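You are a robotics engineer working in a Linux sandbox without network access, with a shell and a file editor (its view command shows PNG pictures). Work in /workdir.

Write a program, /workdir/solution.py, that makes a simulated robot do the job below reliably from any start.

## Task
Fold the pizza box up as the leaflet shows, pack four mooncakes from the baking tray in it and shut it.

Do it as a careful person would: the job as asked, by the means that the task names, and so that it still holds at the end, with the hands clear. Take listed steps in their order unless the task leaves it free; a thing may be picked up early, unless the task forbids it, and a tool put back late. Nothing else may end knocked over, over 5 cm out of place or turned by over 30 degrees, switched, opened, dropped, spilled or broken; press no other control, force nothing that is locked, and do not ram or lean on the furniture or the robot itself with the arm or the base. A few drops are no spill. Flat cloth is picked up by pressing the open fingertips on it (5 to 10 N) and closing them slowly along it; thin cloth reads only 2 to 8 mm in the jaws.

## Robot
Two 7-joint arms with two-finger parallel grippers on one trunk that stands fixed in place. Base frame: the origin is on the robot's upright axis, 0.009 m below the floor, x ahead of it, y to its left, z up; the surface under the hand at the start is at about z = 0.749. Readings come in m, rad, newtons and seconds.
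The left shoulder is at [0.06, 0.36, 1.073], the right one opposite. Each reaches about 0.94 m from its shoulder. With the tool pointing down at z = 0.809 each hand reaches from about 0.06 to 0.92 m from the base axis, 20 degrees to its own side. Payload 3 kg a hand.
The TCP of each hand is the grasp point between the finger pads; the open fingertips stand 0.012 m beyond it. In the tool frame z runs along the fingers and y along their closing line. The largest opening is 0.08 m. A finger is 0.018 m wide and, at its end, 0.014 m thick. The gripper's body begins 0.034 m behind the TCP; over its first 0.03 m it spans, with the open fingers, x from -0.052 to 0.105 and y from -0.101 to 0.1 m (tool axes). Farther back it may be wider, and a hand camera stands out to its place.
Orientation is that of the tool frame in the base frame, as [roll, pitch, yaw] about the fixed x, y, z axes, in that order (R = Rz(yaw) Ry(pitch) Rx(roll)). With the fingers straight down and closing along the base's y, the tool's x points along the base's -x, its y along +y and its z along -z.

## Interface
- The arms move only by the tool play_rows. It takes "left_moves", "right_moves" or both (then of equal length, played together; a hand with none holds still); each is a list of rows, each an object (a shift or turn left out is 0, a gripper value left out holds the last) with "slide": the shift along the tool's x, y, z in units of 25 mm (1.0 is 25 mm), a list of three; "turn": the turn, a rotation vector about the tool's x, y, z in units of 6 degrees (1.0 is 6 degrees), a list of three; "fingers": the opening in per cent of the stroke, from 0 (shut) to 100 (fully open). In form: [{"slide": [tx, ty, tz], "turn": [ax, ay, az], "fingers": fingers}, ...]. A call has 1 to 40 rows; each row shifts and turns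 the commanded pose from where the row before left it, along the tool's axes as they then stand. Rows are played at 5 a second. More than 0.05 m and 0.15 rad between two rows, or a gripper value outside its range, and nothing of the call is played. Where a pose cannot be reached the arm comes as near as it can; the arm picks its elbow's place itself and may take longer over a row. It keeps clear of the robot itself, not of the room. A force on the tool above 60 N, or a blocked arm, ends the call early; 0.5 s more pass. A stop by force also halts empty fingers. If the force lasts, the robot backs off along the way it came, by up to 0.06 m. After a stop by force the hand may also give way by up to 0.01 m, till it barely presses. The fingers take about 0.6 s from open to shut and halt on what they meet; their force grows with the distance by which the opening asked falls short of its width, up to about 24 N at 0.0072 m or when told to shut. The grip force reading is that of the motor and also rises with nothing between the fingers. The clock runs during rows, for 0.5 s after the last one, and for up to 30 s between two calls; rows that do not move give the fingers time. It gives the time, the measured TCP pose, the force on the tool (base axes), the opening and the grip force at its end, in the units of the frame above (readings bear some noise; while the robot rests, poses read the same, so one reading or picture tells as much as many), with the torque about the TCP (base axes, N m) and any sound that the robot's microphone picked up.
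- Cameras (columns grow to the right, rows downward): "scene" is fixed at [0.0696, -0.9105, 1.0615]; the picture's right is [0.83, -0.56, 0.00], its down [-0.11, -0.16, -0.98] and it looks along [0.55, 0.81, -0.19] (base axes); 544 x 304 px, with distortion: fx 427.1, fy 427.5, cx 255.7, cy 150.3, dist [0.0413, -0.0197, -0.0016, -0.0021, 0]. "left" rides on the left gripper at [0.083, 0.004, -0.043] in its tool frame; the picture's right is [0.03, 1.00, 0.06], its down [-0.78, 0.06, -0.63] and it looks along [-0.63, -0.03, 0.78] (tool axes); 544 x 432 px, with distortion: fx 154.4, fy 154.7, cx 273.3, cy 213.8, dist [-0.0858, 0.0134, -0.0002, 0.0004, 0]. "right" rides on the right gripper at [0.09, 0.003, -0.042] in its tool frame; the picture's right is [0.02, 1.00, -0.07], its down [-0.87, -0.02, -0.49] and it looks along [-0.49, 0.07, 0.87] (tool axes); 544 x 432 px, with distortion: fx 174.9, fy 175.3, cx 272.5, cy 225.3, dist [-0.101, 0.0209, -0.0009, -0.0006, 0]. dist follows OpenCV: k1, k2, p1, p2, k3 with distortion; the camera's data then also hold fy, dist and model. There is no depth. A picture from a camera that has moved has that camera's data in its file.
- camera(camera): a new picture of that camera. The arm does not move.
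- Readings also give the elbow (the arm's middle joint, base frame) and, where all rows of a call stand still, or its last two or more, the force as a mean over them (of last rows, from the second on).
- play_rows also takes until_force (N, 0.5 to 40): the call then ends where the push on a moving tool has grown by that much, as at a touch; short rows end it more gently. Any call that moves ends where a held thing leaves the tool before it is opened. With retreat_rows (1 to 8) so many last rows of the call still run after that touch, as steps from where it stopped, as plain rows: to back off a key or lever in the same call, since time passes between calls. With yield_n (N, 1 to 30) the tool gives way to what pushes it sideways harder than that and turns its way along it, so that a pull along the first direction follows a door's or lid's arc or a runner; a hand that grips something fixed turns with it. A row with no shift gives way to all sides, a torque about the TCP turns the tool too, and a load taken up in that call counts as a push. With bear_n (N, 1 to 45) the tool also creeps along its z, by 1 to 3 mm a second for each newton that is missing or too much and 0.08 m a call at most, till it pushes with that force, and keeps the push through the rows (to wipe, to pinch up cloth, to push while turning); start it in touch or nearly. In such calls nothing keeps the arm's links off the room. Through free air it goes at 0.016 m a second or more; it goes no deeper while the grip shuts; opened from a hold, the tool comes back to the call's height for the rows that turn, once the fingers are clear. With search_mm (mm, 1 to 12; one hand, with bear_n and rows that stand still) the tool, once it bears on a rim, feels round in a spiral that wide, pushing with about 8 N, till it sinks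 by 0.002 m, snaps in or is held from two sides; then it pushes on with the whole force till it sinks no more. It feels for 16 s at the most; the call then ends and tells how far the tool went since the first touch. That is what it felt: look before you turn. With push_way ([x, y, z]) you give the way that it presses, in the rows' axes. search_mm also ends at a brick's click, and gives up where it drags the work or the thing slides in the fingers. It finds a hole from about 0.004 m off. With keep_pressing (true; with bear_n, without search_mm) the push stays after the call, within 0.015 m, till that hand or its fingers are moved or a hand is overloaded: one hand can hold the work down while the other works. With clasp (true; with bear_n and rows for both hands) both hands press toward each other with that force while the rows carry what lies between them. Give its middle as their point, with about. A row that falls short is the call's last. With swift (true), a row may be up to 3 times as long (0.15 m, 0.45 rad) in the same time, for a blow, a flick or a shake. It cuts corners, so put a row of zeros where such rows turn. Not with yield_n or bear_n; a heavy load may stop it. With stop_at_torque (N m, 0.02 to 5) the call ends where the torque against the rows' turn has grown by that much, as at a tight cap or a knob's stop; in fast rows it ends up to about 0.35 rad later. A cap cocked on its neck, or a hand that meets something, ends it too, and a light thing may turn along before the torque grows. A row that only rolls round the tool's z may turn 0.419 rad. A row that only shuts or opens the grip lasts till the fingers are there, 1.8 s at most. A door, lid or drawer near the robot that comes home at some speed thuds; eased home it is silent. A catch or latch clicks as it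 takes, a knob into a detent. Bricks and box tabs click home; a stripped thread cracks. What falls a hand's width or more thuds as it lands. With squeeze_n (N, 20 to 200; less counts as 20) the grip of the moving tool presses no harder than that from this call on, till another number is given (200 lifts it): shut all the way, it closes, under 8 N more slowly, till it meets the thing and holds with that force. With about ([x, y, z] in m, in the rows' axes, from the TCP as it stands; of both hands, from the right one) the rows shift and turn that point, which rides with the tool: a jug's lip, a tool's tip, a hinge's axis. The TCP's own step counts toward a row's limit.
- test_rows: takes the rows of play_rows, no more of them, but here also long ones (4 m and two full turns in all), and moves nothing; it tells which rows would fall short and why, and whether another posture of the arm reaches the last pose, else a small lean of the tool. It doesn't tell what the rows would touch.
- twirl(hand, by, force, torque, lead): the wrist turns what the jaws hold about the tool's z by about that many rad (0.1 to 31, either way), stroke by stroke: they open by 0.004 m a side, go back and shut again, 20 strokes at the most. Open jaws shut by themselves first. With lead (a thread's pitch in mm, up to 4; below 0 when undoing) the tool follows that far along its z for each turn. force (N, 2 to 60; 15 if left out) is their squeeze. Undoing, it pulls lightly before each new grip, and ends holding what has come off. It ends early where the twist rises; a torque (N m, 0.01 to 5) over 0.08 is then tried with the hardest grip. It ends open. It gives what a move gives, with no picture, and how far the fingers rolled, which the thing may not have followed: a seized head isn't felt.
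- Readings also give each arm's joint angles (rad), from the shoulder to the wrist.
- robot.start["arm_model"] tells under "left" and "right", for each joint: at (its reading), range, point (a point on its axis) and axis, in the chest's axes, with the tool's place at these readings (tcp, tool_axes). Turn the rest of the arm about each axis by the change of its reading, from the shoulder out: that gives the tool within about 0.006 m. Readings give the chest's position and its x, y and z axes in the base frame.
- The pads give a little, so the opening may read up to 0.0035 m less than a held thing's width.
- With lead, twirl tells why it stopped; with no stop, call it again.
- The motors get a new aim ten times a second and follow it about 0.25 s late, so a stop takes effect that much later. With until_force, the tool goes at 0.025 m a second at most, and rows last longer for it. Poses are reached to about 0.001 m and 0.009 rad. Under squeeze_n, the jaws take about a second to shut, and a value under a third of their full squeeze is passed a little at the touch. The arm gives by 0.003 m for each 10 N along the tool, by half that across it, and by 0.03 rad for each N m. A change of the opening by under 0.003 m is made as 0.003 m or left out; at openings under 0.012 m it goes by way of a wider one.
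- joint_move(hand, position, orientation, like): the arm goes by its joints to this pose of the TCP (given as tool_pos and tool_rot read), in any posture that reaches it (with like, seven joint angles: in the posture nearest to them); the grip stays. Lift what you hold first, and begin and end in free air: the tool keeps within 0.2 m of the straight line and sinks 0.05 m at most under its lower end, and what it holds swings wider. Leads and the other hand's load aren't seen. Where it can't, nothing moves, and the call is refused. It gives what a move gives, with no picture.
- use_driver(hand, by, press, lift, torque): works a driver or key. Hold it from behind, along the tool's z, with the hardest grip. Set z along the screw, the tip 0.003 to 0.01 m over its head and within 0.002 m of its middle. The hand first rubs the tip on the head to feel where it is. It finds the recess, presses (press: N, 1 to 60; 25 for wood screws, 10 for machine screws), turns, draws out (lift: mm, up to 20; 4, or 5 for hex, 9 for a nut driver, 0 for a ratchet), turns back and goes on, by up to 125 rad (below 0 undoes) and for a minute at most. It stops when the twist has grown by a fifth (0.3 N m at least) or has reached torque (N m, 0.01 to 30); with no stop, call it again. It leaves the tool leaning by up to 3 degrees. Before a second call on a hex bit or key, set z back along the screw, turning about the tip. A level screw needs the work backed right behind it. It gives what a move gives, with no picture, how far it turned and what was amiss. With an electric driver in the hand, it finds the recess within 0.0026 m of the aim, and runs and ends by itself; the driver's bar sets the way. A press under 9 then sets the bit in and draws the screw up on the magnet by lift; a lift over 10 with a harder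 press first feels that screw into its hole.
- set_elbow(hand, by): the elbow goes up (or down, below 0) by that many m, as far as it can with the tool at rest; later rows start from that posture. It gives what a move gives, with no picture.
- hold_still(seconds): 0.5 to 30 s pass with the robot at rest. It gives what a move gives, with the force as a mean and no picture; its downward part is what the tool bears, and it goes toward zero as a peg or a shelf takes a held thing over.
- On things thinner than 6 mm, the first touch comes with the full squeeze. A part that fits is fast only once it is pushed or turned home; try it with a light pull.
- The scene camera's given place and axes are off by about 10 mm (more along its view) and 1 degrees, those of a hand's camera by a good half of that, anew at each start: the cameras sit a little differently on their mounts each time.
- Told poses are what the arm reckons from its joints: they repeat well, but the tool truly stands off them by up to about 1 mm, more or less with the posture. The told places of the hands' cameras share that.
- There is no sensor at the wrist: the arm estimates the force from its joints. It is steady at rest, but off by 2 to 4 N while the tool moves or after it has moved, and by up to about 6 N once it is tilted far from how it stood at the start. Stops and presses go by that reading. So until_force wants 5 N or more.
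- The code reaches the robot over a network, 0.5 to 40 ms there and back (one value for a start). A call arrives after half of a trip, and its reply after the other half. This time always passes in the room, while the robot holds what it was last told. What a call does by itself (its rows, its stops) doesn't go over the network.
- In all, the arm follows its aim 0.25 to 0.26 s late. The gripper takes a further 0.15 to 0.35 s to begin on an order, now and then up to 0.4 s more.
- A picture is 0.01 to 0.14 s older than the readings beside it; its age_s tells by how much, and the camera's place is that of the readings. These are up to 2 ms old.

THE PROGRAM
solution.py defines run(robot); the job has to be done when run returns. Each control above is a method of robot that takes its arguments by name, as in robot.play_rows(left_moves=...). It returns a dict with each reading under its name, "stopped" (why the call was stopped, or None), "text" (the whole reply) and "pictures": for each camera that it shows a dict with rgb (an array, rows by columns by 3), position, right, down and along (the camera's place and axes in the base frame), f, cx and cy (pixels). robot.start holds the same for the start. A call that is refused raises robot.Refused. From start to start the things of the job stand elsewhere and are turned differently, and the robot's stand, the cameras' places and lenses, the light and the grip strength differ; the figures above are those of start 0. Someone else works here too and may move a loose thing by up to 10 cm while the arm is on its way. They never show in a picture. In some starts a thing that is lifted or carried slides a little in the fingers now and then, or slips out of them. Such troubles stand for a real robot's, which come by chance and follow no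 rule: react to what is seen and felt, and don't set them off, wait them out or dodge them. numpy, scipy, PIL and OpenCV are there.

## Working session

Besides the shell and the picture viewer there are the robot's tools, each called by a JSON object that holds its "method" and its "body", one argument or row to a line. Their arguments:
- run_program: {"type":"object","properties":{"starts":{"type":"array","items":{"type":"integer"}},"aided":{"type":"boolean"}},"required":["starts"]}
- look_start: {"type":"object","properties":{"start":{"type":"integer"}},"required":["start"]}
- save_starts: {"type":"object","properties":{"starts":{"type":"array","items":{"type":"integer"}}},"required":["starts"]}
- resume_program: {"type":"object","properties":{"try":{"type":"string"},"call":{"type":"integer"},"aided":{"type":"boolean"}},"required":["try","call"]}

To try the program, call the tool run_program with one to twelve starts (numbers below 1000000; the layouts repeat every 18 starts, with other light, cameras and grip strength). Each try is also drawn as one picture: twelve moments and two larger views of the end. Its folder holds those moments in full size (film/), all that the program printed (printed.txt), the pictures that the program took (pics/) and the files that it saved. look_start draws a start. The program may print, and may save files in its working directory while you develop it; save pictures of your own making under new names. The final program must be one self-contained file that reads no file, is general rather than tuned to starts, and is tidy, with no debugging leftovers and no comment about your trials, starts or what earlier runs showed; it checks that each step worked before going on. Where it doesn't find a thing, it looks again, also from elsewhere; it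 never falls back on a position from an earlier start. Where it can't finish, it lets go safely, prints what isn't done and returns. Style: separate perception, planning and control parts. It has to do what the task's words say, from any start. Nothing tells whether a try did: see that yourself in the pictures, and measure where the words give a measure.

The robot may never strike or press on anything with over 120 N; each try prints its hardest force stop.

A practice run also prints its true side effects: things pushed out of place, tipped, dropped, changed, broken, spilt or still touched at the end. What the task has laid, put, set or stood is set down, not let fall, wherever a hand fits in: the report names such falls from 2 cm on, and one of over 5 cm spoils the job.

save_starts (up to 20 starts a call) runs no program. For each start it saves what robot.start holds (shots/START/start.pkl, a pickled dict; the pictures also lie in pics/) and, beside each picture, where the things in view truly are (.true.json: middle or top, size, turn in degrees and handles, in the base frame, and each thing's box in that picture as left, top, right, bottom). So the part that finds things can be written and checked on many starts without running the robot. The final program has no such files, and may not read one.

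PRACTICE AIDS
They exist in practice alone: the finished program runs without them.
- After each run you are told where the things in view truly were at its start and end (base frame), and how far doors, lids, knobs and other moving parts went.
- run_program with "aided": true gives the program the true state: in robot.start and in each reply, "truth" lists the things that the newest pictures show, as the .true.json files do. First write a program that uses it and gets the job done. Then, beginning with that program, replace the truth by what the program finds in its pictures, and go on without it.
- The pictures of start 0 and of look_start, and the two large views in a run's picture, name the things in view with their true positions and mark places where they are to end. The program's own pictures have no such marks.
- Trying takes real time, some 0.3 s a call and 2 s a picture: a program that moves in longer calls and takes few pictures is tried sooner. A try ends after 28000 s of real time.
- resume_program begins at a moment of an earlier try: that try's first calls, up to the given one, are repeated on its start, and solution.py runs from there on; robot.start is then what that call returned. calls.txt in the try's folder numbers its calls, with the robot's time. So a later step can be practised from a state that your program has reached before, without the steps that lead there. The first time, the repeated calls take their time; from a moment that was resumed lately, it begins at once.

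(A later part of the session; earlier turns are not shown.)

{"method": "run_program", "body": {
  "starts": [26,30,31,32,33,38,42,45,46,47],
  "aided": true
}}

```text
start 26: the program ran to its end; ended at 718 s after 393 calls; force stops 0; side effects: none; picture: runs/090_start26/film.png
truly, at the start (base frame, m): pizza box middle [0.532, -0.24, 0.75], turned 171.0 degrees; mooncake middle [0.742, 0.08, 0.763], turned 27.0 degrees; pizza box inside top [0.531, -0.242, 0.751], turned 171.0 degrees; mooncake middle [0.683, 0.029, 0.763], turned -139.0 degrees; mooncake middle [0.598, 0.118, 0.763], turned 76.0 degrees; mooncake middle [0.651, 0.168, 0.763], turned -49.0 degrees; baking tray middle [0.671, 0.106, 0.755], turned -138.0 degrees; pizza box back wall middle [0.515, -0.349, 0.75], turned to -0.0 degrees (shut 90.0, open 0.0); pizza box left back ear middle [0.619, -0.365, 0.75], turned to 0.0 degrees (shut 90.0, open 0.0); pizza box left side middle [0.636, -0.256, 0.75], turned to 0.0 degrees (shut 90.0, open 0.0); pizza box lid middle [0.499, -0.454, 0.75], turned to 0.0 degrees (shut 90.0, open 0.0); pizza box left lid wing middle [0.593, -0.471, 0.75], turned to 0.0 degrees (shut 90.0, open 0.0); box leaflet middle [0.802, -0.284, 0.881], turned -110.0 degrees; pizza box right back ear middle [0.411, -0.333, 0.75], turned to 0.0 degrees (shut 90.0, open 0.0); pizza box right side middle [0.427, -0.224, 0.75], turned to 0.0 degrees (shut 90.0, open 0.0); pizza box right lid wing middle [0.404, -0.442, 0.75], turned to 0.0 degrees (shut 90.0, open 0.0)
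truly, at the end (base frame, m): pizza box middle [0.475, -0.245, 0.75], turned -171.0 degrees; pizza box wall top middle [0.461, -0.163, 0.798], turned to 83.2 degrees (shut 90.0, open 0.0); pizza box lid middle [0.476, -0.25, 0.797], turned to 91.2 degrees (shut 90.0, open 0.0); pizza box right lid wing middle [0.401, -0.26, 0.779], turned to 95.0 degrees (shut 90.0, open 0.0); pizza box lid flap middle [0.462, -0.17, 0.777], turned to 88.9 degrees (shut 90.0, open 0.0); pizza box right side middle [0.395, -0.258, 0.774], turned to 90.7 degrees (shut 90.0, open 0.0); pizza box inner wall middle [0.462, -0.166, 0.775], turned to 95.9 degrees (shut 90.0, open 0.0); pizza box front wall middle [0.46, -0.159, 0.774], turned to 89.4 degrees (shut 90.0, open 0.0); pizza box back wall middle [0.489, -0.331, 0.774], turned to 89.4 degrees (shut 90.0, open 0.0); pizza box left side middle [0.556, -0.231, 0.774], turned to 89.2 degrees (shut 90.0, open 0.0); box leaflet middle [0.802, -0.284, 0.881], turned -110.0 degrees; baking tray middle [0.671, 0.106, 0.755], turned -138.0 degrees
truly, parts that move: pizza box back wall turns from 90 (shut) to 0 (open) degrees: -0 at the start, -0.2 to 90.5 on the way, 89.4 at the end; pizza box left back ear turns from 90 (shut) to 0 (open) degrees: 0 at the start, 0 to 157.7 on the way, 89.5 at the end; pizza box left side turns from 90 (shut) to 0 (open) degrees: 0 at the start, -0.1 to 99.1 on the way, 89.2 at the end; pizza box lid turns from 90 (shut) to 0 (open) degrees: 0 at the start, -7.1 to 91.2 on the way, 91.2 at the end; pizza box left lid wing turns from 90 (shut) to 0 (open) degrees: 0 at the start, 0 to 161 on the way, 95.6 at the end; pizza box right back ear turns from 90 (shut) to 0 (open) degrees: 0 at the start,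 -7.1 to 158.1 on the way, 89.6 at the end; pizza box right side turns from 90 (shut) to 0 (open) degrees: 0 at the start, 0 to 139.5 on the way, 90.7 at the end; pizza box right lid wing turns from 90 (shut) to 0 (open) degrees: 0 at the start, 0 to 160.8 on the way, 95 at the end
done 393 LOOK 0.97 #-0,-0,1 y-0 BW=87(89)±1 LID=93(91)±6

start 30: the program ran to its end; ended at 385 s after 201 calls; force stops 0; side effects: cake box front is still touched; cake box inner is still touched; cake box left side is still touched; picture: runs/090_start30/film.png
truly, at the start (base frame, m): pizza box middle [0.549, -0.17, 0.736], turned -159.0 degrees; mooncake middle [0.648, 0.081, 0.749], turned -164.0 degrees; pizza box inside top [0.549, -0.171, 0.738], turned -159.0 degrees; mooncake middle [0.596, 0.189, 0.749], turned 63.0 degrees; mooncake middle [0.697, 0.206, 0.749], turned 19.0 degrees; mooncake middle [0.559, 0.13, 0.749], turned 106.0 degrees; pizza box back wall middle [0.589, -0.273, 0.736], turned to -0.0 degrees (shut 90.0, open 0.0); pizza box left back ear middle [0.687, -0.234, 0.736], turned to 0.0 degrees (shut 90.0, open 0.0); pizza box lid middle [0.627, -0.371, 0.736], turned to 0.0 degrees (shut 90.0, open 0.0); pizza box left lid wing middle [0.718, -0.339, 0.736], turned to 0.0 degrees (shut 90.0, open 0.0); pizza box left side middle [0.647, -0.131, 0.736], turned to 0.0 degrees (shut 90.0, open 0.0); pizza box right back ear middle [0.491, -0.311, 0.736], turned to 0.0 degrees (shut 90.0, open 0.0); pizza box right lid wing middle [0.54, -0.409, 0.736], turned to 0.0 degrees (shut 90.0, open 0.0); pizza box lid flap middle [0.664, -0.465, 0.736], turned to 0.0 degrees (shut 90.0, open 0.0); pizza box right side middle [0.45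, -0.208, 0.736], turned to 0.0 degrees (shut 90.0, open 0.0); box leaflet middle [0.941, -0.18, 0.867], turned -90.0 degrees
truly, at the end (base frame, m): pizza box middle [0.514, -0.284, 0.739], turned 167.0 degrees; pizza box inside top [0.514, -0.286, 0.74], turned 167.0 degrees; mooncake middle [0.559, 0.13, 0.749], turned 106.0 degrees; pizza box front wall middle [0.533, -0.2, 0.765], turned to 90.4 degrees (shut 90.0, open 0.0); pizza box inner wall middle [0.532, -0.206, 0.768], turned to 117.5 degrees (shut 90.0, open 0.0); pizza box wall top middle [0.532, -0.204, 0.791], turned to 62.1 degrees (shut 90.0, open 0.0); pizza box left back ear middle [0.569, -0.41, 0.76], turned to 0.9 degrees (shut 90.0, open 0.0); pizza box left side middle [0.594, -0.302, 0.763], turned to 89.8 degrees (shut 90.0, open 0.0); pizza box right front ear middle [0.481, -0.192, 0.766], turned to 89.9 degrees (shut 90.0, open 0.0); pizza box back wall middle [0.49, -0.392, 0.737], turned to 1.1 degrees (shut 90.0, open 0.0); pizza box right side middle [0.434, -0.266, 0.764], turned to 88.1 degrees (shut 90.0, open 0.0); pizza box left lid wing middle [0.559, -0.519, 0.737], turned to 1.4 degrees (shut 90.0, open 0.0); pizza box right back ear middle [0.409, -0.374, 0.761], turned to -0.8 degrees (shut 90.0, open 0.0); pizza box lid middle [0.467, -0.495, 0.737], turned to 0.2 degrees (shut 90.0, open 0.0); pizza box right lid wing middle [0.373, -0.477, 0.737], turned to 0.6 degrees (shut 90.0, open 0.0); baking tray middle [0.632, 0.159, 0.741], turned 164.0 degrees
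truly, parts that move: pizza box back wall turns from 90 (shut) to 0 (open) degrees: -0 at the start, -0.6 to 13.9 on the way, 1.1 at the end; pizza box left back ear turns from 90 (shut) to 0 (open) degrees: 0 at the start, 0 to 0.9 on the way, 0.9 at the end; pizza box lid turns from 90 (shut) to 0 (open) degrees: 0 at the start, 0 to 0.2 on the way, 0.2 at the end; pizza box left lid wing turns from 90 (shut) to 0 (open) degrees: 0 at the start, 0 to 1.4 on the way, 1.4 at the end; pizza box left side turns from 90 (shut) to 0 (open) degrees: 0 at the start, 0 to 98.9 on the way, 89.8 at the end; pizza box right back ear turns from 90 (shut) to 0 (open) degrees: 0 at the start, -6.6 to 0 on the way, -0.8 at the end; pizza box right lid wing turns from 90 (shut) to 0 (open) degrees: 0 at the start, 0 to 0.6 on the way, 0.6 at the end; pizza box lid flap turns from 90 (shut) to 0 (open) degrees: 0 at the start, 0 to 0 on the way, 0 at the end
FAILED 6 lock the inner wall the tabs did not click home
196 l -83,10,12 e 0.3,0.2,-1.7 F -2,-1,0 w9.1/27.3 #0,0,2 y-0 t1 LS89 RS88 LFE90 RFE90 FW90 WT65 IW115
197 l -82,11,14 e 0.3,0.6,-0.1 F -4,-1,-2 w9.1/26.9 #1,1,4 y-0 t1 LS90 RS88 LFE90 RFE90 FW90 WT62 IW117
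198 l -82,11,14 e 0.4,0.7,-0.0 F -4,-1,-2 w9.1/26.6 #1,1,4 y-0 t1 LS90 RS88 LFE90 RFE90 FW90 WT62 IW118

start 31: the program ran to its end; ended at 701 s after 391 calls; force stops 0; side effects: none; picture: runs/090_start31/film.png
truly, at the start (base frame, m): pizza box middle [0.489, -0.173, 0.746], turned 174.0 degrees; mooncake middle [0.572, 0.177, 0.759], turned -54.0 degrees; pizza box inside top [0.488, -0.175, 0.747], turned 174.0 degrees; mooncake middle [0.525, 0.084, 0.759], turned -26.0 degrees; mooncake middle [0.614, 0.039, 0.759], turned -72.0 degrees; mooncake middle [0.623, 0.116, 0.759], turned -98.0 degrees; baking tray middle [0.586, 0.112, 0.751], turned -20.0 degrees; pizza box back wall middle [0.476, -0.283, 0.746], turned to -0.0 degrees (shut 90.0, open 0.0); pizza box right back ear middle [0.372, -0.271, 0.746], turned to 0.0 degrees (shut 90.0, open 0.0); pizza box right side middle [0.384, -0.161, 0.746], turned to 0.0 degrees (shut 90.0, open 0.0); pizza box left back ear middle [0.581, -0.294, 0.746], turned to 0.0 degrees (shut 90.0, open 0.0); pizza box left side middle [0.594, -0.185, 0.746], turned to 0.0 degrees (shut 90.0, open 0.0); pizza box lid middle [0.465, -0.388, 0.746], turned to 0.0 degrees (shut 90.0, open 0.0); pizza box front wall middle [0.501, -0.063, 0.746], turned to -0.0 degrees (shut 90.0, open 0.0); pizza box right lid wing middle [0.369, -0.38, 0.746], turned to 0.0 degrees (shut 90.0, open 0.0); pizza box left lid wing middle [0.559, -0.402, 0.746], turned to 0.0 degrees (shut 90.0, open 0.0)
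truly, at the end (base frame, m): pizza box middle [0.479, -0.242, 0.746], turned -171.0 degrees; pizza box wall top middle [0.467, -0.16, 0.794], turned to 88.9 degrees (shut 90.0, open 0.0); pizza box lid middle [0.48, -0.249, 0.791], turned to 94.3 degrees (shut 90.0, open 0.0); pizza box right lid wing middle [0.405, -0.258, 0.773], turned to 94.2 degrees (shut 90.0, open 0.0); pizza box right side middle [0.399, -0.255, 0.77], turned to 91.0 degrees (shut 90.0, open 0.0); pizza box lid flap middle [0.468, -0.168, 0.769], turned to 85.4 degrees (shut 90.0, open 0.0); pizza box front wall middle [0.466, -0.157, 0.77], turned to 89.4 degrees (shut 90.0, open 0.0); pizza box back wall middle [0.492, -0.329, 0.77], turned to 87.5 degrees (shut 90.0, open 0.0); pizza box left lid wing middle [0.555, -0.235, 0.773], turned to 94.4 degrees (shut 90.0, open 0.0); pizza box left side middle [0.56, -0.23, 0.77], turned to 89.4 degrees (shut 90.0, open 0.0); box leaflet middle [0.848, -0.337, 0.877], turned -111.0 degrees; baking tray middle [0.586, 0.112, 0.751], turned -20.0 degrees
truly, parts that move: pizza box back wall turns from 90 (shut) to 0 (open) degrees: -0 at the start, -0.3 to 90.5 on the way, 87.5 at the end; pizza box right back ear turns from 90 (shut) to 0 (open) degrees: 0 at the start, -6.8 to 157.2 on the way, 89.5 at the end; pizza box right side turns from 90 (shut) to 0 (open) degrees: 0 at the start, 0 to 139.1 on the way, 91 at the end; pizza box left back ear turns from 90 (shut) to 0 (open) degrees: 0 at the start, 0 to 158.7 on the way, 89.6 at the end; pizza box left side turns from 90 (shut) to 0 (open) degrees: 0 at the start, -0.1 to 98.1 on the way, 89.4 at the end; pizza box lid turns from 90 (shut) to 0 (open) degrees: 0 at the start, -3.2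 to 94.3 on the way, 94.3 at the end; pizza box front wall turns from 90 (shut) to 0 (open) degrees: -0 at the start, -0 to 90.8 on the way, 89.4 at the end; pizza box right lid wing turns from 90 (shut) to 0 (open) degrees: 0 at the start, 0 to 159.6 on the way, 94.2 at the end
done 391 LOOK 0.97 #-1,0,1 y0 BW=86(88)±1 LID=93(94)±1

start 32: the program ran to its end; ended at 695 s after 382 calls; force stops 0; side effects: none; picture: runs/090_start32/film.png
truly, at the start (base frame, m): pizza box middle [0.641, -0.21, 0.741], turned 149.0 degrees; mooncake middle [0.538, 0.224, 0.755], turned -105.0 degrees; pizza box inside top [0.64, -0.212, 0.743], turned 149.0 degrees; mooncake middle [0.621, 0.114, 0.755], turned -56.0 degrees; mooncake middle [0.654, 0.172, 0.755], turned 60.0 degrees; mooncake middle [0.545, 0.114, 0.755], turned -53.0 degrees; pizza box right side middle [0.55, -0.156, 0.741], turned to 0.0 degrees (shut 90.0, open 0.0); pizza box right back ear middle [0.494, -0.25, 0.741], turned to 0.0 degrees (shut 90.0, open 0.0); pizza box back wall middle [0.584, -0.305, 0.741], turned to -0.0 degrees (shut 90.0, open 0.0); pizza box right front ear middle [0.609, -0.06, 0.741], turned to -0.0 degrees (shut 90.0, open 0.0); pizza box front wall middle [0.698, -0.116, 0.741], turned to -0.0 degrees (shut 90.0, open 0.0); pizza box left side middle [0.731, -0.265, 0.741], turned to 0.0 degrees (shut 90.0, open 0.0); pizza box wall top middle [0.712, -0.092, 0.741], turned to -0.0 degrees (shut 90.0, open 0.0); pizza box left back ear middle [0.674, -0.359, 0.741], turned to 0.0 degrees (shut 90.0, open 0.0); pizza box right lid wing middle [0.446, -0.349, 0.741], turned to 0.0 degrees (shut 90.0, open 0.0); pizza box lid middle [0.529, -0.396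, 0.741], turned to 0.0 degrees (shut 90.0, open 0.0)
truly, at the end (base frame, m): pizza box middle [0.539, -0.193, 0.741], turned 173.0 degrees; pizza box wall top middle [0.549, -0.11, 0.789], turned to 89.0 degrees (shut 90.0, open 0.0); pizza box lid middle [0.538, -0.2, 0.786], turned to 94.4 degrees (shut 90.0, open 0.0); pizza box right lid wing middle [0.463, -0.188, 0.768], turned to 93.4 degrees (shut 90.0, open 0.0); pizza box right side middle [0.458, -0.183, 0.765], turned to 90.9 degrees (shut 90.0, open 0.0); pizza box lid flap middle [0.548, -0.118, 0.764], turned to 85.3 degrees (shut 90.0, open 0.0); pizza box front wall middle [0.549, -0.107, 0.765], turned to 89.4 degrees (shut 90.0, open 0.0); pizza box back wall middle [0.528, -0.28, 0.765], turned to 87.5 degrees (shut 90.0, open 0.0); pizza box left side middle [0.62, -0.203, 0.765], turned to 89.5 degrees (shut 90.0, open 0.0); baking tray middle [0.589, 0.157, 0.745], turned -106.0 degrees
truly, parts that move: pizza box right side turns from 90 (shut) to 0 (open) degrees: 0 at the start, 0 to 137.6 on the way, 90.9 at the end; pizza box right back ear turns from 90 (shut) to 0 (open) degrees: 0 at the start, -3.2 to 156.8 on the way, 89.5 at the end; pizza box back wall turns from 90 (shut) to 0 (open) degrees: -0 at the start, -0.4 to 90.5 on the way, 87.5 at the end; pizza box right front ear turns from 90 (shut) to 0 (open) degrees: -0 at the start, -3.2 to 139.7 on the way, 89.6 at the end; pizza box front wall turns from 90 (shut) to 0 (open) degrees: -0 at the start, -0 to 90.7 on the way, 89.4 at the end; pizza box left side turns from 90 (shut) to 0 (open) degrees: 0 at the start, 0 to 98 on the way, 89.5 at the end; pizza box wall top turns from 90 (shut) to 0 (open) degrees: -0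 at the start, -0 to 96.7 on the way, 89 at the end; pizza box left back ear turns from 90 (shut) to 0 (open) degrees: 0 at the start, 0 to 156.8 on the way, 89.4 at the end
done 382 LOOK 1.00 #0,0,1 y-0 BW=86(88)±1 LID=92(94)±1

start 33: the program ran to its end; ended at 717 s after 405 calls; force stops 0; side effects: none; picture: runs/090_start33/film.png
truly, at the start (base frame, m): pizza box middle [0.459, -0.28, 0.74], turned 167.0 degrees; mooncake middle [0.383, 0.006, 0.754], turned 45.0 degrees; pizza box inside top [0.458, -0.281, 0.742], turned 167.0 degrees; mooncake middle [0.483, 0.022, 0.754], turned -43.0 degrees; mooncake middle [0.364, 0.099, 0.754], turned 12.0 degrees; mooncake middle [0.438, 0.097, 0.754], turned 51.0 degrees; baking tray middle [0.426, 0.062, 0.745], turned 100.0 degrees; pizza box left side middle [0.562, -0.304, 0.74], turned to 0.0 degrees (shut 90.0, open 0.0); pizza box back wall middle [0.433, -0.387, 0.74], turned to -0.0 degrees (shut 90.0, open 0.0); pizza box front wall middle [0.484, -0.172, 0.74], turned to -0.0 degrees (shut 90.0, open 0.0); pizza box right side middle [0.356, -0.255, 0.74], turned to 0.0 degrees (shut 90.0, open 0.0); pizza box left back ear middle [0.536, -0.411, 0.74], turned to 0.0 degrees (shut 90.0, open 0.0); pizza box wall top middle [0.49, -0.145, 0.74], turned to -0.0 degrees (shut 90.0, open 0.0); pizza box left front ear middle [0.587, -0.194, 0.74], turned to -0.0 degrees (shut 90.0, open 0.0); pizza box right back ear middle [0.331, -0.363, 0.74], turned to 0.0 degrees (shut 90.0, open 0.0); pizza box right front ear middle [0.382, -0.146, 0.74], turned to -0.0 degrees (shut 90.0, open 0.0)
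truly, at the end (base frame, m): pizza box wall top middle [0.546, -0.128, 0.788], turned to 88.8 degrees (shut 90.0, open 0.0); pizza box lid middle [0.522, -0.215, 0.785], turned to 94.6 degrees (shut 90.0, open 0.0); pizza box right lid wing middle [0.45, -0.193, 0.767], turned to 94.5 degrees (shut 90.0, open 0.0); pizza box right side middle [0.446, -0.187, 0.764], turned to 91.5 degrees (shut 90.0, open 0.0); pizza box inner wall middle [0.545, -0.131, 0.765], turned to 90.3 degrees (shut 90.0, open 0.0); pizza box lid flap middle [0.544, -0.136, 0.763], turned to 85.1 degrees (shut 90.0, open 0.0); pizza box front wall middle [0.547, -0.125, 0.764], turned to 89.4 degrees (shut 90.0, open 0.0); pizza box back wall middle [0.501, -0.293, 0.764], turned to 87.5 degrees (shut 90.0, open 0.0); pizza box left side middle [0.603, -0.23, 0.764], turned to 89.6 degrees (shut 90.0, open 0.0); baking tray middle [0.426, 0.062, 0.745], turned 100.0 degrees; box leaflet middle [0.832, -0.152, 0.871], turned -76.0 degrees
truly, parts that move: pizza box left side turns from 90 (shut) to 0 (open) degrees: 0 at the start, 0 to 98.3 on the way, 89.6 at the end; pizza box back wall turns from 90 (shut) to 0 (open) degrees: -0 at the start, -0.3 to 90.5 on the way, 87.5 at the end; pizza box front wall turns from 90 (shut) to 0 (open) degrees: -0 at the start, -0 to 90.7 on the way, 89.4 at the end; pizza box right side turns from 90 (shut) to 0 (open) degrees: 0 at the start, 0 to 139.8 on the way, 91.5 at the end; pizza box left back ear turns from 90 (shut) to 0 (open) degrees: 0 at the start, 0 to 159.1 on the way, 89.5 at the end; pizza box wall top turns from 90 (shut) to 0 (open) degrees: -0 at the start, -0 to 97.7 on the way, 88.8 at the end; pizza box left front ear turns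 from 90 (shut) to 0 (open) degrees: -0 at the start, -0 to 140.4 on the way, 89.6 at the end; pizza box right back ear turns from 90 (shut) to 0 (open) degrees: 0 at the start, -7.8 to 158.9 on the way, 89.5 at the end
done 405 LOOK 1.00 #-0,0,1 y0 BW=87(88)±1 LID=93(95)±6

start 38: the program ran to its end; ended at 706 s after 404 calls; force stops 0; side effects: none; picture: runs/090_start38/film.png
truly, at the start (base frame, m): pizza box middle [0.503, -0.211, 0.739], turned 164.0 degrees; mooncake middle [0.573, 0.108, 0.752], turned -115.0 degrees; pizza box inside top [0.503, -0.212, 0.74], turned 164.0 degrees; mooncake middle [0.708, 0.095, 0.752], turned -38.0 degrees; mooncake middle [0.632, 0.057, 0.752], turned -168.0 degrees; mooncake middle [0.631, 0.191, 0.752], turned 169.0 degrees; box leaflet middle [0.814, -0.305, 0.87], turned -85.0 degrees; pizza box left back ear middle [0.575, -0.345, 0.739], turned to 0.0 degrees (shut 90.0, open 0.0); pizza box left side middle [0.605, -0.239, 0.739], turned to 0.0 degrees (shut 90.0, open 0.0); pizza box back wall middle [0.474, -0.317, 0.739], turned to -0.0 degrees (shut 90.0, open 0.0); pizza box left lid wing middle [0.536, -0.448, 0.739], turned to 0.0 degrees (shut 90.0, open 0.0); pizza box lid middle [0.445, -0.419, 0.739], turned to 0.0 degrees (shut 90.0, open 0.0); baking tray middle [0.632, 0.104, 0.743], turned -142.0 degrees; pizza box left front ear middle [0.635, -0.131, 0.739], turned to -0.0 degrees (shut 90.0, open 0.0); pizza box front wall middle [0.533, -0.104, 0.739], turned to -0.0 degrees (shut 90.0, open 0.0); pizza box right back ear middle [0.372, -0.288, 0.739], turned to 0.0 degrees (shut 90.0, open 0.0)
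truly, at the end (base frame, m): pizza box middle [0.482, -0.236, 0.739], turned -170.0 degrees; pizza box wall top middle [0.467, -0.154, 0.787], turned to 88.0 degrees (shut 90.0, open 0.0); pizza box lid middle [0.483, -0.243, 0.785], turned to 93.6 degrees (shut 90.0, open 0.0); pizza box right lid wing middle [0.408, -0.254, 0.767], turned to 94.2 degrees (shut 90.0, open 0.0); pizza box lid flap middle [0.468, -0.162, 0.764], turned to 86.1 degrees (shut 90.0, open 0.0); pizza box right side middle [0.402, -0.251, 0.763], turned to 91.0 degrees (shut 90.0, open 0.0); pizza box inner wall middle [0.467, -0.158, 0.763], turned to 91.1 degrees (shut 90.0, open 0.0); pizza box front wall middle [0.466, -0.151, 0.763], turned to 89.4 degrees (shut 90.0, open 0.0); pizza box back wall middle [0.497, -0.323, 0.763], turned to 87.4 degrees (shut 90.0, open 0.0); pizza box left side middle [0.562, -0.222, 0.763], turned to 89.4 degrees (shut 90.0, open 0.0); box leaflet middle [0.814, -0.305, 0.87], turned -85.0 degrees; baking tray middle [0.632, 0.101, 0.743], turned -142.0 degrees
truly, parts that move: pizza box left back ear turns from 90 (shut) to 0 (open) degrees: 0 at the start, 0 to 157.9 on the way, 89.4 at the end; pizza box left side turns from 90 (shut) to 0 (open) degrees: 0 at the start, 0 to 98.9 on the way, 89.4 at the end; pizza box back wall turns from 90 (shut) to 0 (open) degrees: -0 at the start, -0.2 to 90.5 on the way, 87.4 at the end; pizza box left lid wing turns from 90 (shut) to 0 (open) degrees: 0 at the start, 0 to 157.6 on the way, 93.2 at the end; pizza box lid turns from 90 (shut) to 0 (open) degrees: 0 at the start, -3.8 to 93.6 on the way, 93.6 at the end; pizza box left front ear turns from 90 (shut) to 0 (open) degrees: -0 at the start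, -0 to 137.9 on the way, 89.6 at the end; pizza box front wall turns from 90 (shut) to 0 (open) degrees: -0 at the start, -0 to 90.7 on the way, 89.4 at the end; pizza box right back ear turns from 90 (shut) to 0 (open) degrees: 0 at the start, -4.2 to 157.2 on the way, 89.5 at the end
done 404 LOOK 1.00 #1,-0,2 y-0 BW=85(87)±1 LID=93(94)±1

start 42: the program ran to its end; ended at 540 s after 296 calls; force stops 0; side effects: none; picture: runs/090_start42/film.png
truly, at the start (base frame, m): pizza box middle [0.532, -0.189, 0.743], turned 133.0 degrees; mooncake middle [0.554, 0.086, 0.757], turned 39.0 degrees; pizza box inside top [0.531, -0.19, 0.744], turned 133.0 degrees; mooncake middle [0.627, 0.059, 0.757], turned -17.0 degrees; mooncake middle [0.556, 0.165, 0.757], turned 32.0 degrees; mooncake middle [0.645, 0.127, 0.757], turned -28.0 degrees; pizza box left side middle [0.604, -0.267, 0.743], turned to -0.0 degrees (shut 90.0, open 0.0); pizza box back wall middle [0.451, -0.264, 0.743], turned to -0.0 degrees (shut 90.0, open 0.0); pizza box left back ear middle [0.523, -0.341, 0.743], turned to 0.0 degrees (shut 90.0, open 0.0); pizza box right side middle [0.461, -0.111, 0.743], turned to 0.0 degrees (shut 90.0, open 0.0); pizza box front wall middle [0.614, -0.114, 0.743], turned to -0.0 degrees (shut 90.0, open 0.0); pizza box right back ear middle [0.38, -0.186, 0.743], turned to 0.0 degrees (shut 90.0, open 0.0); pizza box left front ear middle [0.687, -0.19, 0.743], turned to -0.0 degrees (shut 90.0, open 0.0); pizza box wall top middle [0.634, -0.095, 0.743], turned to -0.0 degrees (shut 90.0, open 0.0); baking tray middle [0.603, 0.11, 0.747], turned 2.0 degrees; pizza box lid middle [0.373, -0.336, 0.743], turned to -0.0 degrees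 (shut 90.0, open 0.0)
truly, at the end (base frame, m): pizza box middle [0.49, -0.235, 0.743], turned -171.0 degrees; pizza box inside top [0.49, -0.237, 0.744], turned -171.0 degrees; mooncake middle [0.554, 0.086, 0.757], turned 39.0 degrees; mooncake middle [0.556, 0.165, 0.757], turned 32.0 degrees; mooncake middle [0.645, 0.127, 0.757], turned -28.0 degrees; baking tray middle [0.603, 0.11, 0.747], turned 2.0 degrees; pizza box lid flap middle [0.53, -0.481, 0.896], turned to 52.7 degrees (shut 90.0, open 0.0); pizza box left lid wing middle [0.594, -0.398, 0.842], turned to 93.1 degrees (shut 90.0, open 0.0); pizza box lid middle [0.52, -0.419, 0.825], turned to -0.1 degrees (shut 90.0, open 0.0); pizza box wall top middle [0.477, -0.153, 0.791], turned to 88.5 degrees (shut 90.0, open 0.0); pizza box front wall middle [0.476, -0.149, 0.767], turned to 89.4 degrees (shut 90.0, open 0.0); pizza box inner wall middle [0.477, -0.157, 0.767], turned to 90.6 degrees (shut 90.0, open 0.0); box leaflet middle [0.835, -0.12, 0.874], turned -89.0 degrees; pizza box right lid wing middle [0.444, -0.422, 0.842], turned to 92.9 degrees (shut 90.0, open 0.0); pizza box left side middle [0.571, -0.222, 0.767], turned to 89.1 degrees (shut 90.0, open 0.0); pizza box back wall middle [0.507, -0.339, 0.758], turned to 39.5 degrees (shut 90.0, open 0.0)
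truly, parts that move: pizza box left side turns from 90 (shut) to 0 (open) degrees: -0 at the start, -0 to 98.9 on the way, 89.1 at the end; pizza box back wall turns from 90 (shut) to 0 (open) degrees: -0 at the start, -0.4 to 39.8 on the way, 39.5 at the end; pizza box left back ear turns from 90 (shut) to 0 (open) degrees: 0 at the start, 0 to 157 on the way, 87.1 at the end; pizza box right side turns from 90 (shut) to 0 (open) degrees: 0 at the start, 0 to 138.4 on the way, 91 at the end; pizza box front wall turns from 90 (shut) to 0 (open) degrees: -0 at the start, -0 to 90.6 on the way, 89.4 at the end; pizza box right back ear turns from 90 (shut) to 0 (open) degrees: 0 at the start, -4.9 to 158.2 on the way, 87.5 at the end; pizza box left front ear turns from 90 (shut) to 0 (open) degrees: -0 at the start, -0 to 136.9 on the way, 89.6 at the end; pizza box wall top turns from 90 (shut) to 0 (open) degrees: -0 at the start, -0 to 96.9 on the way, 88.5 at the end
FAILED 13 pack the cakes no further cake was found
290 CAKES 0.90 D43.8 h20.7 [0.045, 0.045, 0.023] 4 scores 0.60 0.32 0.26 0.21 err 1.2
291 l -287,170,144 e 0.3,0.2,-0.1 F 2,2,2 w80 #1,-0,1 y-0 t0 LBE~87 RBE~88 BW~40 LW93 RW93 FL53
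293 CAKES None [0.045, 0.045, 0.023] 4 scores 0.26 0.25 0.19 0.19 err

start 45: the program ran to its end; ended at 701 s after 394 calls; force stops 0; side effects: none; picture: runs/090_start45/film.png
truly, at the start (base frame, m): pizza box middle [0.528, -0.246, 0.737], turned -156.0 degrees; mooncake middle [0.431, 0.164, 0.75], turned 68.0 degrees; pizza box inside top [0.529, -0.247, 0.739], turned -156.0 degrees; mooncake middle [0.48, 0.209, 0.75], turned 2.0 degrees; mooncake middle [0.558, 0.144, 0.75], turned 84.0 degrees; mooncake middle [0.482, 0.13, 0.75], turned -38.0 degrees; baking tray middle [0.493, 0.169, 0.742], turned -137.0 degrees; pizza box back wall middle [0.572, -0.347, 0.737], turned to -0.0 degrees (shut 90.0, open 0.0); pizza box right back ear middle [0.475, -0.389, 0.737], turned to 0.0 degrees (shut 90.0, open 0.0); pizza box right side middle [0.431, -0.288, 0.737], turned to 0.0 degrees (shut 90.0, open 0.0); pizza box left back ear middle [0.669, -0.305, 0.737], turned to 0.0 degrees (shut 90.0, open 0.0); pizza box left side middle [0.625, -0.204, 0.737], turned to 0.0 degrees (shut 90.0, open 0.0); pizza box lid middle [0.614, -0.444, 0.737], turned to 0.0 degrees (shut 90.0, open 0.0); pizza box front wall middle [0.484, -0.144, 0.737], turned to -0.0 degrees (shut 90.0, open 0.0); pizza box right lid wing middle [0.528, -0.485, 0.737], turned to 0.0 degrees (shut 90.0, open 0.0); pizza box wall top middle [0.473, -0.119, 0.737], turned to -0.0 degrees (shut 90.0, open 0.0)
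truly, at the end (base frame, m): pizza box middle [0.505, -0.216, 0.737], turned -168.0 degrees; pizza box wall top middle [0.488, -0.134, 0.785], turned to 88.3 degrees (shut 90.0, open 0.0); pizza box lid middle [0.506, -0.223, 0.783], turned to 93.8 degrees (shut 90.0, open 0.0); pizza box right lid wing middle [0.431, -0.236, 0.765], turned to 93.4 degrees (shut 90.0, open 0.0); pizza box right side middle [0.426, -0.232, 0.761], turned to 91.5 degrees (shut 90.0, open 0.0); pizza box lid flap middle [0.49, -0.142, 0.762], turned to 85.9 degrees (shut 90.0, open 0.0); pizza box inner wall middle [0.489, -0.138, 0.762], turned to 90.8 degrees (shut 90.0, open 0.0); pizza box front wall middle [0.487, -0.131, 0.761], turned to 89.4 degrees (shut 90.0, open 0.0); pizza box back wall middle [0.522, -0.302, 0.761], turned to 87.5 degrees (shut 90.0, open 0.0); pizza box left side middle [0.585, -0.2, 0.761], turned to 89.4 degrees (shut 90.0, open 0.0); baking tray middle [0.493, 0.169, 0.742], turned -137.0 degrees; box leaflet middle [0.82, -0.121, 0.868], turned -82.0 degrees
truly, parts that move: pizza box back wall turns from 90 (shut) to 0 (open) degrees: -0 at the start, -0.6 to 90.5 on the way, 87.5 at the end; pizza box right back ear turns from 90 (shut) to 0 (open) degrees: 0 at the start, -5.4 to 159 on the way, 89.5 at the end; pizza box right side turns from 90 (shut) to 0 (open) degrees: 0 at the start, 0 to 138.4 on the way, 91.5 at the end; pizza box left back ear turns from 90 (shut) to 0 (open) degrees: 0 at the start, 0 to 157.3 on the way, 89.5 at the end; pizza box left side turns from 90 (shut) to 0 (open) degrees: 0 at the start, 0 to 97 on the way, 89.4 at the end; pizza box lid turns from 90 (shut) to 0 (open) degrees: 0 at the start, -6.6 to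 93.8 on the way, 93.8 at the end; pizza box front wall turns from 90 (shut) to 0 (open) degrees: -0 at the start, -0 to 90.7 on the way, 89.4 at the end; pizza box right lid wing turns from 90 (shut) to 0 (open) degrees: 0 at the start, 0 to 157.6 on the way, 93.4 at the end
done 394 LOOK 1.00 #0,0,1 y0 BW=87(88)±1 LID=92(94)±1

start 46: the program ran to its end; ended at 677 s after 381 calls; force stops 0; side effects: none; picture: runs/090_start46/film.png
truly, at the start (base frame, m): pizza box middle [0.597, -0.179, 0.741], turned 175.0 degrees; mooncake middle [0.666, 0.221, 0.755], turned 49.0 degrees; pizza box inside top [0.597, -0.181, 0.742], turned 175.0 degrees; mooncake middle [0.743, 0.187, 0.755], turned 116.0 degrees; mooncake middle [0.758, 0.088, 0.755], turned 94.0 degrees; mooncake middle [0.641, 0.136, 0.755], turned -82.0 degrees; baking tray middle [0.711, 0.154, 0.746], turned 74.0 degrees; pizza box right side middle [0.492, -0.17, 0.741], turned to 0.0 degrees (shut 90.0, open 0.0); pizza box right back ear middle [0.483, -0.28, 0.741], turned to 0.0 degrees (shut 90.0, open 0.0); pizza box right front ear middle [0.501, -0.058, 0.741], turned to -0.0 degrees (shut 90.0, open 0.0); pizza box back wall middle [0.588, -0.289, 0.741], turned to -0.0 degrees (shut 90.0, open 0.0); pizza box front wall middle [0.606, -0.069, 0.741], turned to -0.0 degrees (shut 90.0, open 0.0); pizza box wall top middle [0.609, -0.041, 0.741], turned to -0.0 degrees (shut 90.0, open 0.0); pizza box right lid wing middle [0.484, -0.39, 0.741], turned to 0.0 degrees (shut 90.0, open 0.0); pizza box inner wall middle [0.611, -0.014, 0.741], turned to 0.0 degrees (shut 90.0, open 0.0); pizza box left side middle [0.703, -0.188, 0.741], turned to 0.0 degrees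 (shut 90.0, open 0.0)
truly, at the end (base frame, m): pizza box middle [0.512, -0.218, 0.741], turned -172.0 degrees; pizza box wall top middle [0.501, -0.135, 0.789], turned to 90.2 degrees (shut 90.0, open 0.0); pizza box lid middle [0.513, -0.225, 0.786], turned to 94.4 degrees (shut 90.0, open 0.0); pizza box right lid wing middle [0.438, -0.232, 0.767], turned to 95.4 degrees (shut 90.0, open 0.0); pizza box inner wall middle [0.502, -0.139, 0.765], turned to 88.9 degrees (shut 90.0, open 0.0); pizza box right side middle [0.432, -0.229, 0.765], turned to 90.8 degrees (shut 90.0, open 0.0); pizza box lid flap middle [0.502, -0.143, 0.764], turned to 85.3 degrees (shut 90.0, open 0.0); pizza box front wall middle [0.501, -0.132, 0.765], turned to 89.4 degrees (shut 90.0, open 0.0); pizza box back wall middle [0.524, -0.305, 0.765], turned to 87.5 degrees (shut 90.0, open 0.0); pizza box right back ear middle [0.47, -0.308, 0.764], turned to 89.5 degrees (shut 90.0, open 0.0); pizza box left lid wing middle [0.588, -0.212, 0.767], turned to 93.7 degrees (shut 90.0, open 0.0); pizza box left side middle [0.593, -0.207, 0.765], turned to 89.5 degrees (shut 90.0, open 0.0); box leaflet middle [0.902, -0.214, 0.872], turned -104.0 degrees; baking tray middle [0.711, 0.154, 0.746], turned 75.0 degrees
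truly, parts that move: pizza box right side turns from 90 (shut) to 0 (open) degrees: 0 at the start, 0 to 138.9 on the way, 90.8 at the end; pizza box right back ear turns from 90 (shut) to 0 (open) degrees: 0 at the start, -6.5 to 156.9 on the way, 89.5 at the end; pizza box right front ear turns from 90 (shut) to 0 (open) degrees: -0 at the start, -6.3 to 139 on the way, 89.6 at the end; pizza box back wall turns from 90 (shut) to 0 (open) degrees: -0 at the start, -0.6 to 90.5 on the way, 87.5 at the end; pizza box front wall turns from 90 (shut) to 0 (open) degrees: -0 at the start, -0 to 90.9 on the way, 89.4 at the end; pizza box wall top turns from 90 (shut) to 0 (open) degrees: -0 at the start, -0 to 97.3 on the way, 90.2 at the end; pizza box right lid wing turns from 90 (shut) to 0 (open) degrees: 0 at the start, 0 to 160.9 on the way, 95.4 at the end; pizza box inner wall turns from 90 (shut) to 0 (open) degrees: 0 at the start, 0 to 107.3 on the way, 88.9 at the end
done 381 LOOK 1.00 #-1,0,1 y0 BW=87(88)±1 LID=93(94)±6

start 47: the program ran to its end; ended at 734 s after 412 calls; force stops 0; side effects: none; picture: runs/090_start47/film.png
truly, at the start (base frame, m): pizza box middle [0.61, -0.244, 0.737], turned 172.0 degrees; mooncake middle [0.558, 0.172, 0.75], turned 142.0 degrees; pizza box inside top [0.61, -0.246, 0.738], turned 172.0 degrees; mooncake middle [0.592, 0.224, 0.75], turned -109.0 degrees; mooncake middle [0.679, 0.225, 0.75], turned -88.0 degrees; mooncake middle [0.65, 0.153, 0.75], turned -26.0 degrees; pizza box front wall middle [0.626, -0.135, 0.737], turned to -0.0 degrees (shut 90.0, open 0.0); pizza box right side middle [0.506, -0.229, 0.737], turned to 0.0 degrees (shut 90.0, open 0.0); pizza box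 wall top middle [0.63, -0.108, 0.737], turned to -0.0 degrees (shut 90.0, open 0.0); pizza box right front ear middle [0.522, -0.118, 0.737], turned to -0.0 degrees (shut 90.0, open 0.0); pizza box inner wall middle [0.634, -0.081, 0.737], turned to 0.0 degrees (shut 90.0, open 0.0); pizza box left side middle [0.715, -0.26, 0.737], turned to 0.0 degrees (shut 90.0, open 0.0); pizza box left front ear middle [0.731, -0.148, 0.737], turned to -0.0 degrees (shut 90.0, open 0.0); pizza box back wall middle [0.594, -0.354, 0.737], turned to -0.0 degrees (shut 90.0, open 0.0); pizza box right back ear middle [0.49, -0.338, 0.737], turned to 0.0 degrees (shut 90.0, open 0.0); pizza box left back ear middle [0.699, -0.369, 0.737], turned to 0.0 degrees (shut 90.0, open 0.0)
truly, at the end (base frame, m): pizza box middle [0.52, -0.205, 0.737], turned 170.0 degrees; pizza box wall top middle [0.535, -0.123, 0.785], turned to 88.6 degrees (shut 90.0, open 0.0); pizza box lid middle [0.519, -0.212, 0.783], turned to 93.7 degrees (shut 90.0, open 0.0); pizza box right lid wing middle [0.445, -0.196, 0.764], turned to 93.5 degrees (shut 90.0, open 0.0); pizza box right side middle [0.44, -0.191, 0.761], turned to 90.9 degrees (shut 90.0, open 0.0); pizza box lid flap middle [0.533, -0.131, 0.762], turned to 86.0 degrees (shut 90.0, open 0.0); pizza box inner wall middle [0.534, -0.126, 0.761], turned to 90.5 degrees (shut 90.0, open 0.0); pizza box front wall middle [0.535, -0.119, 0.761], turned to 89.4 degrees (shut 90.0, open 0.0); pizza box back wall middle [0.505, -0.291, 0.761], turned to 87.5 degrees (shut 90.0, open 0.0); pizza box left side middle [0.601, -0.219, 0.761], turned to 89.4 degrees (shut 90.0, open 0.0); baking tray middle [0.623, 0.182, 0.741], turned 158.0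 degrees
truly, parts that move: pizza box front wall turns from 90 (shut) to 0 (open) degrees: -0 at the start, -0 to 90.6 on the way, 89.4 at the end; pizza box right side turns from 90 (shut) to 0 (open) degrees: 0 at the start, 0 to 138 on the way, 90.9 at the end; pizza box wall top turns from 90 (shut) to 0 (open) degrees: -0 at the start, -0 to 97 on the way, 88.6 at the end; pizza box right front ear turns from 90 (shut) to 0 (open) degrees: -0 at the start, -4 to 139.1 on the way, 89.6 at the end; pizza box inner wall turns from 90 (shut) to 0 (open) degrees: 0 at the start, 0 to 107.8 on the way, 90.5 at the end; pizza box left side turns from 90 (shut) to 0 (open) degrees: 0 at the start, 0 to 98.3 on the way, 89.4 at the end; pizza box left front ear turns from 90 (shut) to 0 (open) degrees: -0 at the start, -0 to 137.5 on the way, 89.6 at the end; pizza box back wall turns from 90 (shut) to 0 (open) degrees: -0 at the start, -0.4 to 90.5 on the way, 87.5 at the end
done 412 LOOK 0.98 #-0,0,2 y-0 BW=86(88)±1 LID=92(94)±1
```

```bash
cd /workdir && ./lk 090_start30 | sed -n '6,30p'; ./lg 090_start42 13 14 140 | sed 's/ #.*FL[0-9]* / /; s/ #.*//' | head -40
```

```text
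133 l -76,10,63 e -0.6,0.4,2.0 F -3,-1,5 w43.1/0.1 #0,-1,1 y1 RS81 RFE103 WT54 IW24
134 l -74,10,27 e 1.3,0.3,3.4 F 0,-1,5 w44 #1,-0,1 y1 RS87 RFE93 WT65 IW70
135 l -74,10,25 e 1.3,0.1,2.4 F -0,-3,6 w28 #0,-1,1 RS87 WT66 IW80
136 l -80,10,15 e 1.7,-0.1,1.6 F 3,1,3 w28 #0,-1,1 WT72 IW90
137 l -83,10,13 e -0.8,-0.5,0.2 F -2,1,1 w9.2/27.2 #0,-1,1 y1 WT70 IW110
138 l -81,10,14 e 0.5,0.1,0.7 F 2,1,4 w17 #0,-1,1 WT66 IW105
139 l -83,10,13 e -1.0,0.0,-0.3 F -2,0,2 w10.0/2.8 #0,-1,1 WT67 IW112
140 l -83,11,7 e 0.9,1.3,10.6 F -6,-5,18 w10.7/5.2 #0,-1,1 WT69 IW109
141 l -82,11,7 e 1.2,1.1,11.1 F 2,1,2 w15 #0,-1,1 y1 WT66 IW108
142 l -81,11,7 e 2.8,1.3,16.6 F -3,-8,29 w15 #0,-1,1 y1 WT70 IW104
143 l -81,12,7 e 2.3,1.4,16.6 F -4,-8,29 w13.0/26.7 #0,-1,1 WT70 IW104
144 wait #0,-1,1 WT70 IW107
145 l -83,12,7 e 0.7,2.1,17.0 F 2,2,1 w17 #0,-1,1 WT68 IW107
146 l -83,10,12 e 0.1,-0.2,-1.4 F 2,2,-1 w17 #-1,-1,1 WT67 IW106
147 l -83,10,12 e -0.3,0.0,-1.0 F -3,-0,1 w9.2/27.4 #0,0,2 WT67 IW113
148 l -82,11,14 e -0.1,0.5,-0.8 F -2,0,-2 w9.1/26.8 #1,1,3 t1 WT63 IW116
149 l -82,11,14 e -0.1,0.5,-0.7 F -2,-0,-1 w9.1/26.8 #1,1,3 t1 WT63 IW117
150 l -80,10,15 e 1.8,0.1,0.8 F 2,1,2 w16 #0,0,2 WT59 IW110
151 l -82,10,14 e -0.2,-0.0,-0.0 F -2,-1,2 w10.2/2.7 #1,1,1 WT60 IW117
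152 l -82,12,7 e 1.6,1.6,10.8 F -4,-6,19 w10.7/3.5 #1,1,1 WT65 IW113
153 l -81,12,8 e 2.0,2.4,11.4 F 2,-1,3 w16 #0,0,1 WT63 IW110
154 l -80,12,7 e 3.3,2.4,16.4 F -3,-7,28 w15 #0,0,1 WT71 IW102
155 l -81,12,7 e 2.8,2.4,16.4 F -4,-8,29 w14 #0,0,1 WT71 IW102
156 wait #0,0,1 WT71 IW103
157 l -80,13,8 e 3.4,3.1,17.2 F 2,-1,3 w16 #0,0,1 WT65 IW105
== 13 pack the cakes 243 [ 490.  -234.7  -80.9]
244 l -83,11,12 e -0.6,0.9,1.2 F 2,1,-1 w30
245 l -83,10,121 e -0.7,0.2,-0.3 F 1,1,-0 w30
246 l 10,1,149 e -0.0,0.6,-1.1 F 0,1,-1 w80
248 LOOK 0.88
PACKED
249 l -311,194,144 e 0.4,-0.1,0.5 F 2,2,0 w80
251 CAKES 0.49 D48.0 h22.0 [0.045, 0.045, 0.023] 4 scores 0.58 0.32 0.27 0.21 err 3.5
252 l -270,192,99 e 0.6,-0.3,0.5 F 1,1,-1 w80
255 l -238,184,86 e -0.1,0.1,0.5 F 1,1,1 w80
257 CAKES 0.72 D43.8 h20.7 [0.045, 0.045, 0.023] 4 scores 0.58 0.32 0.27 0.21 err 0.7
258 l -268,181,88 e 0.3,0.1,-0.4 F 0,1,-0 w55
260 l -268,182,50 e 0.1,0.1,0.5 F 1,1,-1 w55
261 CAKES 0.81 D43.8 h20.7 [0.045, 0.045, 0.023] 4 scores 0.71 0.52 0.51 0.26 err 0.2 1.3 0.4
262 l -268,182,14 e -0.1,0.4,0.5 F 2,1,1 w55
263 l -268,182,13 e -0.0,0.4,-0.4 F 1,2,0 w51
264 l -268,182,13 e -0.0,0.3,-0.4 F 1,2,0 w55
265 l -268,182,13 e 0.1,0.2,-0.4 F 2,2,0 w44
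270 l -268,182,49 e -0.3,-0.1,-0.6 F 2,1,-2 w44
271 l -140,30,48 e -0.2,0.1,-0.1 F 1,1,-0 w44
272 l 29,30,71 e -0.5,0.4,0.4 F 1,2,-0 w44
277 l 29,30,13 e -0.6,-0.3,0.6 F 1,0,1 w44
278 l 29,30,13 e -0.5,-0.1,0.3 F 2,0,1 w52
279 l 30,30,89 e -0.3,-0.1,0.7 F 1,1,-0 w52
280 l 10,-0,151 e -0.5,-0.2,0.5 F 1,1,-0 w80
282 LOOK 0.87
PACKED [26.4 27.9]
283 l -311,194,144 e -0.1,-0.3,0.0 F 2,1,0 w80
285 CAKES None [0.045, 0.045, 0.023] 4 scores 0.33 0.27 0.19 0.18 err
286 l -196,104,144 e -0.2,0.1,-0.4 F 2,3,0 w80
287 CAKES 0.78 D43.8 h20.7 [0.045, 0.045, 0.023] 4 scores 0.51 0.26 0.19 0.19 err 2.2
288 l -86,3,144 e -0.2,0.8,-0.4 F 2,2,0 w80
290 CAKES 0.90 D43.8 h20.7 [0.045, 0.045, 0.023] 4 scores 0.60 0.32 0.26 0.21 err 1.2
291 l -287,170,144 e 0.3,0.2,-0.1 F 2,2,2 w80
293 CAKES None [0.045, 0.045, 0.023] 4 scores 0.26 0.25 0.19 0.19 err
FAILED no further cake was found
```

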